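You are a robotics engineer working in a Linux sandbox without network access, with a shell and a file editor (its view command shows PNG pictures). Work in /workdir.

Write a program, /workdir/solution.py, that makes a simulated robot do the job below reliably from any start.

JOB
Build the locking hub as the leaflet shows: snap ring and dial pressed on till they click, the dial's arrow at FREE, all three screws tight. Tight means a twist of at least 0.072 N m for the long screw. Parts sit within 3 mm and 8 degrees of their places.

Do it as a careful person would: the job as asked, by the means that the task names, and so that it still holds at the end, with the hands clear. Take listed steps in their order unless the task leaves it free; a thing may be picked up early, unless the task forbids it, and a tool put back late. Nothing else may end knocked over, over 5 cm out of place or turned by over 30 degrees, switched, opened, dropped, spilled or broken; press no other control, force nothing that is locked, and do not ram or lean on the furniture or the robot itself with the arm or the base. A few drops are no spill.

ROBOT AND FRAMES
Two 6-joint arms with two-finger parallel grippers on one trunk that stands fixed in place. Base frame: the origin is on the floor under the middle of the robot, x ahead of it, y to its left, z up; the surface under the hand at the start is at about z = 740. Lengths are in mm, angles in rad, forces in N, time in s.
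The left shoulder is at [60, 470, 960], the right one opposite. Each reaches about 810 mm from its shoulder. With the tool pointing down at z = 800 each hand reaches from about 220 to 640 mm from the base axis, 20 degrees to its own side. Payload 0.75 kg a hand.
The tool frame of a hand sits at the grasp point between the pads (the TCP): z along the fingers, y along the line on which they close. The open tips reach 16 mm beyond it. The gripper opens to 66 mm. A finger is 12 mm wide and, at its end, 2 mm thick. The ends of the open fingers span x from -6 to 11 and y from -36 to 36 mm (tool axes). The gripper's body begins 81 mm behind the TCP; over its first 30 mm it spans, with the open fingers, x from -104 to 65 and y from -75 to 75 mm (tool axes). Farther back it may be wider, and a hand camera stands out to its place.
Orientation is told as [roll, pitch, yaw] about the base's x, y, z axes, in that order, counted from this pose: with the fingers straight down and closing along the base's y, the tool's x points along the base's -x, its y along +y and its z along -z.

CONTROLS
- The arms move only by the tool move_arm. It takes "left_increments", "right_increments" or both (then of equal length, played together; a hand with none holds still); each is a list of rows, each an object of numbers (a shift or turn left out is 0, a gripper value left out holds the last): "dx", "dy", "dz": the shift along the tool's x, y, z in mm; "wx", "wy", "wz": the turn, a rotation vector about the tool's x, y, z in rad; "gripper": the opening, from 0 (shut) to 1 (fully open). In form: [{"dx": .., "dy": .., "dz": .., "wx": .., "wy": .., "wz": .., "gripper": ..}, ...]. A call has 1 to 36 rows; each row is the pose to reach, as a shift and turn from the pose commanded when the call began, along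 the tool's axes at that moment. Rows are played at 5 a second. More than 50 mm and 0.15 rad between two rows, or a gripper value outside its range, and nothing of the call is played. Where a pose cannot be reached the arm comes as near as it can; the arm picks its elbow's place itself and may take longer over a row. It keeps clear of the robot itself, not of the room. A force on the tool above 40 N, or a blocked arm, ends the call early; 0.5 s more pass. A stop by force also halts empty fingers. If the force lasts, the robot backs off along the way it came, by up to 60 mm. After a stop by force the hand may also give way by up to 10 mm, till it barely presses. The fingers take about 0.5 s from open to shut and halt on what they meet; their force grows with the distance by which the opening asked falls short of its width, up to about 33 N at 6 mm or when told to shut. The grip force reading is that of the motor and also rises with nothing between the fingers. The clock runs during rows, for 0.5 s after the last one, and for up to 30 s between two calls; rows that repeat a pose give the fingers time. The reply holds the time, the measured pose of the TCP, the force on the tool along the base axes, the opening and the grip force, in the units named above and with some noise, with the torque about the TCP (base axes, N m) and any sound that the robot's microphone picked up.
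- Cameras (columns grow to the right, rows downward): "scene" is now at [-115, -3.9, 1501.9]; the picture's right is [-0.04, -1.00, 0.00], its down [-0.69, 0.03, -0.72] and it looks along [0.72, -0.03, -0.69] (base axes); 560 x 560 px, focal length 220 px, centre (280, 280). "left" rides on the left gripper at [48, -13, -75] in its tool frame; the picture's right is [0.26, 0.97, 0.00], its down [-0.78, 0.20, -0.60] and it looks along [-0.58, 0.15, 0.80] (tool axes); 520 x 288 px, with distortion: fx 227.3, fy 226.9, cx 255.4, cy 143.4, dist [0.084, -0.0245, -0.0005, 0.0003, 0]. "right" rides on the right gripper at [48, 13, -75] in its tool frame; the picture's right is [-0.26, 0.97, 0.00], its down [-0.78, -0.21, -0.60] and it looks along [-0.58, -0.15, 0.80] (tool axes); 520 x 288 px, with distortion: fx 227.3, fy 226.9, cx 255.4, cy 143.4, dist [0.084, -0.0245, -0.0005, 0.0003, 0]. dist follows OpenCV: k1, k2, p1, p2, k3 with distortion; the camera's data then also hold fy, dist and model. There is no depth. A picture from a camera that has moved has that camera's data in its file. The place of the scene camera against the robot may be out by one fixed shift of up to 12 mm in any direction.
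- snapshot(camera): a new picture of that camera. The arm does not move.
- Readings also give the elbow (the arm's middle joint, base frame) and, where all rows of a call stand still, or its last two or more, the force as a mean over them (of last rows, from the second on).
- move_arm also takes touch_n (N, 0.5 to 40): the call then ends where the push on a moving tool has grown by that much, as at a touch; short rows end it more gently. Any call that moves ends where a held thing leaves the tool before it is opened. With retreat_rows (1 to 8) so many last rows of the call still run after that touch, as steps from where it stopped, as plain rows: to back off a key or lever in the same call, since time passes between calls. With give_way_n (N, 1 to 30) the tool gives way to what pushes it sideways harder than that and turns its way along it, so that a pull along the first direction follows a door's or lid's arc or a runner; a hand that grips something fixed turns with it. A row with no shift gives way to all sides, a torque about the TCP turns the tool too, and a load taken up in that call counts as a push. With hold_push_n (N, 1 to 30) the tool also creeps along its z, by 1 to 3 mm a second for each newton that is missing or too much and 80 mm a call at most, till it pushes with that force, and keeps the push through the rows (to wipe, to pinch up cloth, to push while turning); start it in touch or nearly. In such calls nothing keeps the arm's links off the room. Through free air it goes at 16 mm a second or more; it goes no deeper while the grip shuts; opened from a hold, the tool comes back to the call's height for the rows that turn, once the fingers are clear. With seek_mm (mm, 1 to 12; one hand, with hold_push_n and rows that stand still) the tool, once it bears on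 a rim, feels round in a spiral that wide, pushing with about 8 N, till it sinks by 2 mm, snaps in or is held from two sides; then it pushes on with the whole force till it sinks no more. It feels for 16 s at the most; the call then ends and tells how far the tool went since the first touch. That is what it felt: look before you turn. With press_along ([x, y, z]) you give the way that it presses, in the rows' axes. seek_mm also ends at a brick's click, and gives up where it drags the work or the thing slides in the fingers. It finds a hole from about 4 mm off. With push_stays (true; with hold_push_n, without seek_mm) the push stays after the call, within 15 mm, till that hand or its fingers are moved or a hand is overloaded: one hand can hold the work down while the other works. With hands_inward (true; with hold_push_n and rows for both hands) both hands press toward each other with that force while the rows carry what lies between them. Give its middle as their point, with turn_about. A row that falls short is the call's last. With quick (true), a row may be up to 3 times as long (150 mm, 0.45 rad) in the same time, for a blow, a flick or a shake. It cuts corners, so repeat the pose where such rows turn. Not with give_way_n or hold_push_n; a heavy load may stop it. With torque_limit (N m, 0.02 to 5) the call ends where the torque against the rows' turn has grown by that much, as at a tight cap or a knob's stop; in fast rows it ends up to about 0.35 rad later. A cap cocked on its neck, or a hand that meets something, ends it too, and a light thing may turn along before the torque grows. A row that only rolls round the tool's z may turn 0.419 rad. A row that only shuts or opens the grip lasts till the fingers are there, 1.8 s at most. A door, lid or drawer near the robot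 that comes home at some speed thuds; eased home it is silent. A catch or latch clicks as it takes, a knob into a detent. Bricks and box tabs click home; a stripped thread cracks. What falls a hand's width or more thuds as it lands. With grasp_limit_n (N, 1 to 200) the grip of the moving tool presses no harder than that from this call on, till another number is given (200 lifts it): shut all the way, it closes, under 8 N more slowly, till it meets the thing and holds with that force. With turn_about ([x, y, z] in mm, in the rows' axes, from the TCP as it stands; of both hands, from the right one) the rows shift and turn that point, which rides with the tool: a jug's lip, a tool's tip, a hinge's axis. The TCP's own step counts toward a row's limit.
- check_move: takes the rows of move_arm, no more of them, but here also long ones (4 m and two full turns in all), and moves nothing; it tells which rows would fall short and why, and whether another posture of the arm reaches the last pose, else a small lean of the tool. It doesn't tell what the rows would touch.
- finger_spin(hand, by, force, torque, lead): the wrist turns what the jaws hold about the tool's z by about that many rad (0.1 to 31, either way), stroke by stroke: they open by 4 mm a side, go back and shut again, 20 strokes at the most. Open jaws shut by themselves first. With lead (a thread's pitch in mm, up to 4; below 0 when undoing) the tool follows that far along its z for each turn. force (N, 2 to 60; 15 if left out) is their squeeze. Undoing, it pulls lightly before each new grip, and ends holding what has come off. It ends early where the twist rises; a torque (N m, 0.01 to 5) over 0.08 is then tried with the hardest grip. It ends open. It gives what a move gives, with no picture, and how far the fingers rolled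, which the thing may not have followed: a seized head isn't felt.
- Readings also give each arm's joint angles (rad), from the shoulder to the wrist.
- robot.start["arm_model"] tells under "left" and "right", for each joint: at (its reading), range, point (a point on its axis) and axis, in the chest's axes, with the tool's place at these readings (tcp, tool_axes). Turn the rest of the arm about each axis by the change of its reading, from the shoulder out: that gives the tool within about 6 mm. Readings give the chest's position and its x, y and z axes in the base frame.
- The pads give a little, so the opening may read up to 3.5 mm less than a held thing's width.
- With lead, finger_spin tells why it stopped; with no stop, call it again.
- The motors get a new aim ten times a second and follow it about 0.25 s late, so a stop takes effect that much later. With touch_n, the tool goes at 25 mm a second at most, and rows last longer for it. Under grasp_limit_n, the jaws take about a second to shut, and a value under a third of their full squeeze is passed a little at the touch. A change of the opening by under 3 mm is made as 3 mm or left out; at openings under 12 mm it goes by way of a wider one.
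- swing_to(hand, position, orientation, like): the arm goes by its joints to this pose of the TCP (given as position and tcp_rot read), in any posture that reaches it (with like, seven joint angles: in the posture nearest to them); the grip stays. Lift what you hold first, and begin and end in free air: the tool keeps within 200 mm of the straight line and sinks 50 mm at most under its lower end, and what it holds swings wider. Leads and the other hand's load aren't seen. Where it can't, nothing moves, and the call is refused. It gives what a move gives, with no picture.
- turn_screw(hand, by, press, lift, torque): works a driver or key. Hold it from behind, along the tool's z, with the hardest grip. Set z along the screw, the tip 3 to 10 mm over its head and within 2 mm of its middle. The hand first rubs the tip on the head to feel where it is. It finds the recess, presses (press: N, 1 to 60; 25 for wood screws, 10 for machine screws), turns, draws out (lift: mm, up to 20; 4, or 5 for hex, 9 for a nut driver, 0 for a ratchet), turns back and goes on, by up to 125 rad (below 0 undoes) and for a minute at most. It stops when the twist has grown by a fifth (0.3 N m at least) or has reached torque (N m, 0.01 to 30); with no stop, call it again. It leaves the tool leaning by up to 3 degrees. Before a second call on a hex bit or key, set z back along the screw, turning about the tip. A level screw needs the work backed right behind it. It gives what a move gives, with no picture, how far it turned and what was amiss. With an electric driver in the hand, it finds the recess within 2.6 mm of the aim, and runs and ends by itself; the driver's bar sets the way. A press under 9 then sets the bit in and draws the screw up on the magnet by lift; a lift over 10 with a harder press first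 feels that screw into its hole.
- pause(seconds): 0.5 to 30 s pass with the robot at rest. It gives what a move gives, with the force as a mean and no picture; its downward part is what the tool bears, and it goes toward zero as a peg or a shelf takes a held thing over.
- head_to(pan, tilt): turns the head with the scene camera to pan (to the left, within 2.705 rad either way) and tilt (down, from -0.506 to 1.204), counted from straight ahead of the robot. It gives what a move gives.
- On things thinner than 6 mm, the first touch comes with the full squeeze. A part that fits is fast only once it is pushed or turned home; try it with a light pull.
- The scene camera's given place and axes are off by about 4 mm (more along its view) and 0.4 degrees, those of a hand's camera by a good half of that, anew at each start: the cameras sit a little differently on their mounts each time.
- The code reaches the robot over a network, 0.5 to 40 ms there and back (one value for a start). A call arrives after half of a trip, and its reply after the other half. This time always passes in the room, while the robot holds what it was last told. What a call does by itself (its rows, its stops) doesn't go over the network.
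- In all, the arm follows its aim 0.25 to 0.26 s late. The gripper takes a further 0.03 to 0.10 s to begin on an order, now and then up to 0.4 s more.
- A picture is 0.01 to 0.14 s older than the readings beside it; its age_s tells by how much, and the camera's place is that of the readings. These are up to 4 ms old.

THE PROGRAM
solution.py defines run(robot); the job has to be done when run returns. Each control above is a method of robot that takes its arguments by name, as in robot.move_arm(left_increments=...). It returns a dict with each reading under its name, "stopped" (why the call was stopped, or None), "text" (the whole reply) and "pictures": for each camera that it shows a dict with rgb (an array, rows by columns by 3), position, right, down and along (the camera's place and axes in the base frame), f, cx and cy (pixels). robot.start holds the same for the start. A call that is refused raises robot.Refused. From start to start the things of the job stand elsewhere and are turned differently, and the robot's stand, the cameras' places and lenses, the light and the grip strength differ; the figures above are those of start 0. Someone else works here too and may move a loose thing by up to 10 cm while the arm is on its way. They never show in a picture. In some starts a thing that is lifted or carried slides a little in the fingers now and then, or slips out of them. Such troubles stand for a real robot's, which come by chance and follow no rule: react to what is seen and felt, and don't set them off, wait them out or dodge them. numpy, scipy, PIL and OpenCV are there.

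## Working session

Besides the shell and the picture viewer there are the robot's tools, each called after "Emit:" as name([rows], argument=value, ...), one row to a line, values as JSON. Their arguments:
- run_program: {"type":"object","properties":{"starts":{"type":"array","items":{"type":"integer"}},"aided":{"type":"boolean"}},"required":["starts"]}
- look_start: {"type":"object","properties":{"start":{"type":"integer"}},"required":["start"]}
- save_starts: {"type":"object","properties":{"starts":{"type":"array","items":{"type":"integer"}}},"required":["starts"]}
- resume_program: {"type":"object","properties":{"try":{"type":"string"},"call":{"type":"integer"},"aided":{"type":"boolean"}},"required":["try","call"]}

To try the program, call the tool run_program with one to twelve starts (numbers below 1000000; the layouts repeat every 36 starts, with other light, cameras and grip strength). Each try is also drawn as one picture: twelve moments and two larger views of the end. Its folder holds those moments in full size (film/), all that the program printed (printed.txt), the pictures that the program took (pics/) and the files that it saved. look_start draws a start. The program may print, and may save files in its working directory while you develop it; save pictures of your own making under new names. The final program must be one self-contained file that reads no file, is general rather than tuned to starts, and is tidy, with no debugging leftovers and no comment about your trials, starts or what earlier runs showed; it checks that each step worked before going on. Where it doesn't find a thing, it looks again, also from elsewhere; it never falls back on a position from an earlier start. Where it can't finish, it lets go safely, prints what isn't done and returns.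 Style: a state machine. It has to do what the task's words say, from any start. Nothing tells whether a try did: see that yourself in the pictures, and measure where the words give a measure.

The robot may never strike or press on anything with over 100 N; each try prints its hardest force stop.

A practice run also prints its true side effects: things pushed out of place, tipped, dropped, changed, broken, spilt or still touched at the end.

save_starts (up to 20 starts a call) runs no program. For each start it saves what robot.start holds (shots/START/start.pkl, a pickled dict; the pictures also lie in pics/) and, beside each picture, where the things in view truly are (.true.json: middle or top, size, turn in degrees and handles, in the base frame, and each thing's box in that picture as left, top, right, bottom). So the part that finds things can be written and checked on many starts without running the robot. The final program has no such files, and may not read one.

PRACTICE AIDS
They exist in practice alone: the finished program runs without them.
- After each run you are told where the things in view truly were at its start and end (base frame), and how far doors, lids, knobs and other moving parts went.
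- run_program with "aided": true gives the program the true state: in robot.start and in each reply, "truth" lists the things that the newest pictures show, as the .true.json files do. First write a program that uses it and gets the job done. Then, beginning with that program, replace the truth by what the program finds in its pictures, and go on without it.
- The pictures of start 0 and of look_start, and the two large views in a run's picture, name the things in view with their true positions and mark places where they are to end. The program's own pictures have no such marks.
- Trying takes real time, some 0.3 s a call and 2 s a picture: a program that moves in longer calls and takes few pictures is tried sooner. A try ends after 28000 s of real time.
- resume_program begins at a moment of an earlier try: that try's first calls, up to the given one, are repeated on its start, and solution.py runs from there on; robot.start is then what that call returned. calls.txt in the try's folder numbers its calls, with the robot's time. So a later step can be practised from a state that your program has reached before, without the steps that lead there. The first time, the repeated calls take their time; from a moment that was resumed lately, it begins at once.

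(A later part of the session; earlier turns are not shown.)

```bash
cd /workdir && cat src/k_job.py
```

```text
# ---------------------------------------------------------------- the job

IN_HAND = np.array([2.5, 0.5, 2.5, 0.02, 0.1, 0.04])
AT_HUB = np.array([1.5, 1.5, 1.2, 0.006, 0.006, 0.006])
STILL = np.array([0.4, 0.4, 0.4, 0.002, 0.002, 0.002])
IN_PLACE = np.array([0.8, 0.8, 0.6, 0.008, 0.008, 0.02])
FINGERTIP = np.array([7.5, 0.0, 18.0])
BODY_TOP = 34.0
TWISTS = (0.14, 0.08)
PATIENCE = 14


class Job(Survey):
    """The state machine. Each state is a method that returns the next one."""

    def __init__(self, robot):
        super().__init__(robot)
        self.part, self.move, self.watching, self.driver_rest = None, None, [], None

    def slack_screws(self):
        return [part for part in self.parts if part.shape is SCREW and not part.tight]

    # -- measuring

    def in_hand(self, arm, pictures, things=(), doubts=(), hiding=()):
        """Fits the held part, with whatever else is given; the first picture is from the holding hand."""
        part, grip = arm.held.part, arm.tool @ pose(PINCH)
        part.pose = arm.tool @ arm.held.pose
        doubts = {**dict(doubts), part: doubt(IN_HAND, part, grip) + doubt([0, 0, 0, 0, 0, 0.05])}
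        slides = [(0, 0, 0), (0, 0, 0.12), (0, 0, -0.12), (0, 0, 0.24), (0, 0, -0.24), (-1.5, 3, 0), (1.5, -3, 0)]
        fits = [Fit([*things, part], pictures, doubts, starts={part: grip @ twist([x, 0, z, 0, a, 0]) @ inv(grip) @ part.pose},
                    riding={part: pictures[0]}, hiding=hiding) for x, z, a in slides]
        fit = max(fits, key=lambda fit: fit.score(part) + fit.score())
        held = keep_turn(part, arm.mount @ fit.between(pictures[0], part), arm.held.pose)
        say('  hand pics', [p.index for p in pictures], 'part', np.array([fit.score(part, p) for p in pictures]), 'hub', np.array([[fit.score(t, p) for p in pictures] for t in things]).ravel(), 'w', arm.width, 'slid', np.round(untwist(inv(arm.held.pose) @ held) * DEG, 1))
        note(fit)
        arm.held.pose, part.pose = held, None
        return fit

    def watch(self, arm, target, sides=1):
        """Chooses from where the other hand is to watch this one, and takes it there."""
        self.watching = self.posts(arm, target)[:sides]
        self.man_post(arm)

    def man_post(self, arm):
        eye = arm.partner
        self.travel(eye, self.watching[0], OPENING)
        held = [Thing(arm.held.part.shape, arm.tool @ arm.held.pose)] if arm.held else []
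        camera = self.locate(eye, eye.look(arm), eye.q, 14, [6, 6, 6, 0.03, 0.03, 0.03], held)
        if camera is None:
            raise Trouble("the hub is not seen from the side")
        self.calibrate()
        eye.set_trim(camera @ inv(eye.tool @ eye.mount))

    def stereo(self, arm):
        """Pictures of the hub from both hands, what it is known by, the doubts about all these, and the rest of it."""
        pictures, (marks, rest) = [], self.landmarks()
        if len(self.watching) > 1:
            arm.partner.grip(OPENING, 4)
            pictures.append(arm.partner.look(arm))
            self.watching.reverse()
            self.man_post(arm)
        pictures = [arm.look(), *pictures, arm.partner.look(arm)]
        doubts = {mark: doubt(IN_PLACE) for mark in marks if mark.shape in (CAM, COVER)}
        doubts.update({picture: doubt(STILL if k else AT_HUB, picture, self.base.pose) for k, picture in enumerate(pictures)})
        return pictures, marks, doubts, rest

    def adopt(self, arm, fit, pictures, marks):
        """Takes over what a fit tells of the cameras' places and of the parts on the hub."""
        for hand, picture in ((arm, pictures[0]), (arm.partner, pictures[-1])):
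            hand.set_trim(fit.poses[picture] @ inv(picture.pose) @ hand.trim)
        for mark in marks:
            if fit.score(mark) > SEEN:
                mark.pose = fit.poses[mark]

    def sight(self, arm):
        """Measures the held part against the hub, and tells how far it is from its way in."""
        pictures, marks, doubts, rest = self.stereo(arm)
        fit = self.in_hand(arm, pictures, marks, doubts, rest)
        self.adopt(arm, fit, pictures, marks)
        off = untwist(inv(self.goal(self.part, 0, self.move.turn)) @ arm.tool @ arm.held.pose)
        say('    off', np.round(off * DEG, 1), 'cams', *[np.round(untwist(inv(self.base.pose) @ fit.poses[p] @ inv(p.pose) @ self.base.pose) * DEG, 1) for p in pictures], truth_of(self, self.part, arm.tool @ arm.held.pose))
        return off

    # -- handling

    def aim(self, height):
        """The tool's pose with the held part over its mate, at a height over the flange."""
        arm = self.move.arm
        return arm.leant(self.goal(self.part, height, self.move.turn) @ inv(arm.held.pose), arm.held.pose[:3, 3])

    def enter(self, sides=1):
        """Brings the held part to the hub, and sets it on its mate till the pictures show it lined up and in."""
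        arm, part = self.move.arm, self.part
        self.travel(arm, self.aim(part.entry + 13))
        self.watch(arm, self.goal(part, part.entry)[:3, 3], sides)
        self.sight(arm)
        depth = min(4.5, part.entry - part.free)
        for _ in range(7):
            way = arm.approach(self.aim(part.entry), arm.held.pose[:3, 3], 0.55)
            arm.follow([way(height) for height in np.linspace(3, -depth - 0.5, 5)[1:]], free=False)
            say('    stroke', arm.miss(self.aim(part.entry), arm.held.pose[:3, 3]) @ rot_z(arm.azimuth(arm.tool[:3, 3])))
            arm.sink(self.aim(part.entry), arm.held.pose[:3, 3], 1.5 - depth, 3.0)
            off = self.sight(arm)
            if norm(off[:2]) < part.play and norm(off[3:5]) < (0.25 if part.shape is COVER else 0.12):
                if part.shape is PIN:
                    off[2] = arm.sink(self.aim(0), arm.held.pose[:3, 3], part.free, part.push)
                if off[2] < part.entry - depth + 2.7 or part is self.driver:
                    return off[2]
        raise Trouble("the %s does not go in" % part.name)

    def let_go(self, arm):
        """Opens the fingers round the held part, and takes the hand off it."""
        part = arm.held.part
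        arm.relax()
        part.pose, arm.held = arm.tool @ arm.held.pose, None
        arm.grip(min(arm.width + 6, OPENING), 3)
        arm.rise(part.height - part.low + 14)

    def progress(self):
        self.setbacks = 0
        mark_point(self, 'c%d%s' % (len(self.fitted), 't' * (3 - len(self.slack_screws()))))

    # -- states: taking a part

    def choose(self):
        """Takes up the next step of the leaflet."""
        self.part = next((part for part in self.parts if part not in self.fitted), None)
        if self.part is None or self.setbacks > PATIENCE:
            return self.finish
        if self.part.shape is DIAL and self.slack_screws():
            self.part = next((screw for screw in self.slack_screws() if screw.owed > 0), self.driver)
            if self.part is not self.driver:
                return self.run_down
        return self.search if self.part.pose is None else self.plan

    def plan(self):
        part = self.part
        if part.shape is SCREW:
            part.mate = COVER
        self.move = self.driver_grip(self.slack_screws()) if part is self.driver else self.route(part)
        if self.move.worth < -1:
            raise Trouble("no hand can take the " + part.name)
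        say('PLAN', self.part.name, self.move.arm.side, 'worth %.2f' % self.move.worth, 'lean %.2f' % np.arccos(-self.move.grip[2, 2]), 'heading', round(np.degrees(yaw_of(self.move.grip @ pose(R=TOOL_DOWN)))), 'turn', round(np.degrees(self.move.turn)), None if self.move.spot is None else self.move.spot[:2, 3], self.move.dragged, 't', round(REC.t))
        return self.close_in

    def close_in(self):
        """Measures the part from beside it and from just over it."""
        part, arm, grip = self.part, self.move.arm, self.move.grip
        self.use(arm)
        self.travel(arm, self.vantage(arm, part, (part.pose @ grip)[:3, :3]), OPENING)
        first, clutter = arm.look(), [Clutter(self.blocks(part))]
        score, found = spot(part.shape, [first], [part.pose], 12, RESTING, part.period, hiding=clutter)
        say('  first pic', first.index, 'score %.2f' % score, np.round(untwist(inv(part.pose) @ keep_turn(part, found, part.pose)) * DEG, 1), truth_of(self, part, found))
        note_pose(first, part.shape, found)
        if score < SEEN:
            raise Trouble("the %s is not where it was" % part.name)
        before, part.pose = part.pose, keep_turn(part, found, part.pose)
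        if abs(yaw_of(inv(before) @ part.pose)) > 0.2:
            self.setbacks += 1
            return self.choose
        self.travel(arm, shifted(part.pose @ grip, UP * (part.height - part.low + 16)))
        second, ray = arm.look(), unit(part.pose[:3, 3] - first.pose[:3, 3])
        doubts = {part: doubt(RESTING * [0.7, 0.7, 1, 1, 1, 0.6]), first: doubt(STILL, first, part.pose)}
        fit = max((Fit([part], [first, second], doubts, (6, 4, 2), {part: shifted(part.pose, ray * depth)}, hiding=clutter)
                   for depth in (0, -4, 4, -8, 8)), key=lambda fit: fit.score(first) + fit.score(second))
        say('  second pic', second.index, 'score', np.array([fit.score(first), fit.score(second)]), np.round(untwist(inv(part.pose) @ fit.poses[part]) * DEG, 1), fit.poses[part][:3, 3])
        note(fit)
        if min(fit.score(first), fit.score(second)) < 0.75 * SEEN:
            raise Trouble("the two views of the %s do not agree" % part.name)
        part.pose = keep_turn(part, fit.poses[part], part.pose)
        return self.pick

    def pick(self):
        """Takes the part and lifts it."""
        part, arm, grip = self.part, self.move.arm, self.move.grip
        T = part.pose @ grip
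        arm.grip(part.opening, 1)
        way = arm.approach(T, PINCH, 0.8 if part.shape is COVER else 1.2, 8.0, 18.0)
        arm.follow([way(height) for height in (6, 4, 2, 0)], free=part.shape is not COVER)
        if part.shape is COVER:
            arm.press(shifted(T, UP * (arm.miss(T, PINCH)[2] - 1.0)), PINCH, -UP * 8.0, rows=2)
        say('  miss', arm.miss(T, PINCH))
        arm.grip(0, grasp_limit_n=part.squeeze)
        if part.shape is COVER:
            arm.relax()
        say('  width', arm.width, 'force', arm.reply[arm.side + '_finger_force'])
        shallow = part.shape is COVER and arm.width < 39.6 and not self.move.dragged
        if abs(arm.width - part.span + 1.0) > min(3.5, 0.22 * part.span) or shallow:
            raise Trouble("the fingers missed the " + part.name)
        held, pinch = inv(arm.tool) @ part.pose, [0, 0, part.low + 2]
        held[1, 3] += apply(inv(grip), pinch)[1] - apply(held, pinch)[1]
        lift, arm.held, part.pose, q = self.lift(part), Hold(part, held, arm.width), None, arm.q
        if self.move.dragged:
            return self.drag
        if part is self.driver:
            self.driver_rest = q, held
        arm.rise(lift)
        self.in_hand(arm, [arm.look()])
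        return self.tighten if part is self.driver else self.insert if self.move.spot is None else self.set_down

    def drag(self):
        """Draws the part over the table to where it can be lifted."""
        arm, part = self.move.arm, self.part
        T = self.move.spot @ pose(R=rot_z(self.move.turn)) @ inv(arm.held.pose)
        arm.line(shifted(T, UP * (arm.tool[2, 3] - 1.0 - T[2, 3])), 8.0, free=False)
        self.let_go(arm)
        part.pose = pose([*part.pose[:2, 3], TABLE], rot_z(yaw_of(part.pose)))
        return self.choose

    def set_down(self):
        """Stands the part on the table, to be taken anew."""
        arm, part = self.move.arm, self.part
        place = self.move.spot @ pose(R=rot_z(self.move.turn))
        self.use(arm)
        self.travel(arm, shifted(place, UP * 18) @ inv(arm.held.pose))
        self.in_hand(arm, [arm.look()])
        arm.sink(place @ inv(arm.held.pose), arm.held.pose[:3, 3], -8.0, 3.0)
        self.let_go(arm)
        part.pose = pose([*part.pose[:2, 3], TABLE], rot_z(yaw_of(part.pose)))
        return self.choose

    # -- states: fitting a part

    def insert(self):
        """Enters the held part and lowers it."""
        arm, part = self.move.arm, self.part
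        mark_point(self, 'h%d' % len(self.fitted))
        part.pressed, arm.heard = False, False
        self.enter()
        if part.shape is SCREW:
            return self.feed
        if part.free < part.entry and part.shape is not PIN:
            arm.sink(self.aim(0), arm.held.pose[:3, 3], part.free, part.push)
        mark_point(self, 'i%d' % len(self.fitted))
        self.let_go(arm)
        return self.inspect

    def feed(self):
        """Takes a screw on through the body, drawing the cover's hole over the body's on the way."""
        arm, screw = self.move.arm, self.part
        arm.sink(self.aim(0), arm.held.pose[:3, 3], BODY_TOP + 10, 3.0)
        screw.mate = BASE
        for k in range(8):
            aside = polar(0.45 * k ** 0.5, 2.4 * k)
            arm.line(shifted(self.aim(BODY_TOP + 8), aside), 1.5, free=False)
            self.sight(arm)
            arm.line(shifted(self.aim(BODY_TOP + 3), aside), 1.5, free=False)
            if arm.sink(shifted(self.aim(0), aside), arm.held.pose[:3, 3], screw.free, screw.push) < BODY_TOP - 5:
                self.let_go(arm)
                return self.inspect
        raise Trouble("the screw does not find the body's hole")

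    def inspect(self):
        """Measures how the part sits on the hub."""
        arm, part = self.move.arm, self.part
        home = self.goal(part, part.seat, self.move.turn)
        top = apply(home, [0, 0, part.height])
        self.travel(arm, watch_pose(arm, arm.tool[:3, :3], top, 140 + part.radius, self.blocks()), OPENING)
        pictures, marks, doubts, rest = self.stereo(arm)
        part.pose = home
        doubts[part] = doubt([2, 2, 12, 0.1, 0.1, 0.1])
        fits = [Fit([*marks, part], pictures, doubts, starts={part: shifted(home, UP * z)}, hiding=rest)
                for z in np.arange(0, min(part.entry - part.seat, 40) + 3, 3.0)]
        fit = max(fits, key=lambda fit: fit.score(part) + fit.score())
        note(fit)
        self.adopt(arm, fit, pictures, marks)
        part.pose = keep_turn(part, fit.poses[part], home)
        say('  inspect pics', [p.index for p in pictures], 'part', np.array([fit.score(part, p) for p in pictures]), 'hub', np.array([[fit.score(t, p) for p in pictures] for t in marks]).ravel(), 'off', np.round(untwist(inv(home) @ part.pose) * DEG, 1), truth_of(self, part, part.pose))
        mark_point(self, 'n%d' % len(self.fitted))
        if fit.score(part) < 0.6 * SEEN:
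            raise Trouble("the %s is not seen on the hub" % part.name)
        return self.judge

    def judge(self):
        """Decides what the part on the hub still needs."""
        part = self.part
        home = self.goal(part, part.seat, self.move.turn)
        off = untwist(inv(home) @ part.pose)
        lined_up = norm(off[:2]) < part.play + 1.5 and norm(off[3:5]) < 0.15
        seated = lined_up and off[2] < (9.0 if part.shape is SCREW else 2.5)
        if seated and (part.pressed or not part.force):
            if part.shape not in (CAM, COVER, DIAL):
                part.pose = home
            self.fitted.append(part)
            self.progress()
            return self.choose
        self.setbacks += part.pressed or not part.force
        say('  JUDGE not seated', np.round(off * DEG, 1))
        if self.setbacks > PATIENCE:
            return self.finish
        return self.press if lined_up and part.force and part.pose[2, 3] < FLANGE + part.entry else self.plan

    def press(self):
        """Presses the part home with the fingertips."""
        arm, part = self.move.arm, self.part
        R = arm.tool[:3, :3]
        T = pose(apply(part.pose, [0, 0, part.height]) - R @ FINGERTIP, R)
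        self.travel(arm, shifted(T, UP * 16), 20.0 if part.shape is SNAP_RING else 0.0)
        way = arm.approach(T, FINGERTIP, 0.6)
        arm.follow([way(height) for height in (1.5, 0, -1.5)], free=False)
        for force in np.linspace(8, part.force, 6):
            stopped = arm.press(shifted(T, UP * (arm.miss(T, FINGERTIP)[2] - 1.0)), FINGERTIP, -UP * force, rows=2)
            say('    poke %.0f' % force, arm.miss(T, FINGERTIP) @ rot_z(arm.azimuth(T[:3, 3])), 'F', np.round(arm.force @ rot_z(arm.azimuth(T[:3, 3]))), extra(arm.reply)[:80])
            if arm.heard or stopped:
                break
        part.pressed = arm.heard or part.shape is PIN or self.setbacks > 3
        self.setbacks += not part.pressed
        arm.relax()
        arm.rise(20)
        return self.inspect

    # -- states: the screws

    def run_down(self):
        """Runs a screw down with the fingers, stroke by stroke."""
        screw = self.part
        arm, poses = self.finger_stroke(screw)
        if len(poses) < 6:
            raise Trouble("no hand can turn the screw")
        head = apply(inv(poses[0]) @ screw.pose, [0, 0, 62])
        self.use(arm)
        self.travel(arm, shifted(poses[0], UP * 22), FINGER_GAP)
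        self.watch(arm, apply(poses[0], head))
        self.park(arm.partner)
        stroke = [arm.joints(T) for T in poses[::2]]
        way = arm.approach(poses[0], head, 1.0, 11.0, 20.0)
        arm.follow([way(height) for height in (8, 5, 2, 0)], grasp_limit_n=200)
        misses = 0
        while screw.owed > 0 and misses < 4:
            start = heading_of(arm.tool)
            m0 = arm.miss(poses[0], head)
            stopped = arm.follow([stroke[0], *stroke], 0.0, free=False)
            if 6.2 < arm.width < 10.2 and not stopped:
                screw.owed -= (start - heading_of(arm.tool)) % (2 * np.pi)
            else:
                misses += 1
            say('    turn owed %.1f' % screw.owed, 'm0', np.round(m0, 1), 'm1', np.round(arm.miss(poses[::2][-1], head), 1), 'w', arm.width, 'F', np.round(arm.force))
            arm.follow([stroke[-1]] * 2 + (stroke[::-1] if screw.owed > 0 else []), FINGER_GAP)
        arm.rise(25)
        arm.look(); say('   ', truth_of(self, screw, screw.pose))
        mark_point(self, 'r%d' % self.parts.index(screw))
        if screw.owed > 0:
            raise Trouble("the fingers do not get hold of the screw")
        return self.choose

    def tighten(self):
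        """Sets the driver on each screw that its grip suits, and sweeps it round till the twist is reached."""
        arm, driver = self.move.arm, self.driver
        self.setbacks += 1
        mark_point(self, 'd%d' % self.setbacks)
        for screw in self.slack_screws():
            driver.home, points = screw.home, hand_points(arm.width)
            place, grip = self.goal(driver, driver.entry + 3), inv(arm.held.pose)
            poses = longest_arc(arm, swing(arm, place, grip), points, self.surroundings())[:36]
            turns = [yaw_of(inv(place) @ T @ arm.held.pose) for T in poses]
            if not turns or not (screw.tried_by(yaw_of(place) + turns[0], SWING_STEP * len(turns)) & screw.untried).any():
                continue
            self.move.turn = turns[0]
            say('TIGHTEN', self.parts.index(screw), 'arc', round(np.degrees(SWING_STEP * len(turns))), 'from', round(np.degrees(yaw_of(place) + turns[0])), screw.untried.astype(int), truth_of(self, screw, screw.pose))
            if self.enter(sides=2) > driver.entry + 2.5:
                screw.untried[:] = False
            else:
                screw.tight = self.twist(turns)
                screw.untried &= ~screw.tried_by(yaw_of(place) + turns[0], SWING_STEP * len(turns))
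            arm.relax()
            arm.rise(18)
            arm.look(); say('   tight', screw.tight, truth_of(self, screw, screw.pose))
            if screw.tight:
                self.progress()
            elif not screw.untried.any():
                screw.owed, screw.untried[:] = 6 * np.pi, True
        return self.stow

    def twist(self, turns):
        """Sweeps the driver through these turns; tells whether the twist rose to its limit and stayed."""
        arm, driver = self.move.arm, self.driver
        self.park(arm.partner)
        tip, stops = arm.held.pose[:3, 3], []
        height = arm.miss(self.aim(0), tip)[2] - 1.0
        while len(turns) > 1:
            poses = [self.goal(driver, height, turn) @ inv(arm.held.pose) for turn in turns]
            arm.press(poses[0], tip, -UP * 8.0, rows=2)
            stopped = arm.sweep(poses[1:], tip, -UP * 8.0, torque_limit=TWISTS[len(stops) % 2])
            stops.append(yaw_of(inv(self.goal(driver, 0)) @ arm.tool @ arm.held.pose))
            say('    swept from %.0f to %.0f' % (np.degrees(turns[0]), np.degrees(stops[-1])), 'tip', np.round(apply(inv(self.goal(driver, 0)) @ arm.tool, tip), 1), 'tq', arm.reply[arm.side + '_ft_torque'], 'F', np.round(arm.force), 'w', arm.width)
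            if "torque" not in (stopped or ""):
                break
            if len(stops) > 1 and abs(wrap(stops[-1] - stops[-2])) < 0.35:
                return True
            turns = [stops[-1], *[turn for turn in turns if wrap(turn - stops[-1]) < -0.03]]
        return False

    def stow(self):
        """Puts the driver back in its holder."""
        arm, (q, held) = self.move.arm, self.driver_rest
        self.use(arm)
        rest = arm.true_pose(q) @ held
        self.travel(arm, shifted(rest, UP * 54) @ inv(arm.held.pose))
        self.in_hand(arm, [arm.look()])
        for k in range(10):
            T, tip = shifted(rest, polar(1.6 * k ** 0.5, 2.4 * k)) @ inv(arm.held.pose), arm.held.pose[:3, 3]
            arm.approach(shifted(T, UP * 39), tip, 0.8)
            if arm.sink(T, tip, 2.0, 3.0) < 12.0:
                self.let_go(arm)
                arm.look(); say('   stowed', truth_of(self, self.driver, self.driver.pose))
                return self.choose
        raise Trouble("the driver does not go into its holder")

    # -- states: setbacks, and the end

    def recover(self):
        """Frees the hands after a setback. A part that is still held is tried again or put down, another is looked for."""
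        self.setbacks += 1
        for arm in self.arms:
            if not arm.holds():
                arm.held = None
                arm.grip(min(arm.width + 8, OPENING))
            if arm.tool[2, 3] < 900:
                arm.line(arm.raised(arm.tool, arm.tool[2, 3] + 35), 6.0)
        if self.setbacks > PATIENCE + 3:
            return self.finish
        if not any(arm.holds() for arm in self.arms):
            return self.search if self.setbacks <= PATIENCE else self.finish
        if self.part is self.driver:
            return self.stow
        if self.part.shape is SCREW:
            self.part.mate = COVER
            return self.insert
        self.move = self.way_down(self.move.arm)
        return self.set_down if self.move.worth >= 0 else self.insert

    def search(self):
        self.survey()
        return self.choose

    def finish(self):
        for arm in self.arms:
            self.park(arm)
        for part in self.parts:
            if part not in self.fitted:
                print("Not done: the %s is not fitted." % part.name)
            elif part in self.slack_screws():
                print("Not done: a screw is not tight.")
        return None
```

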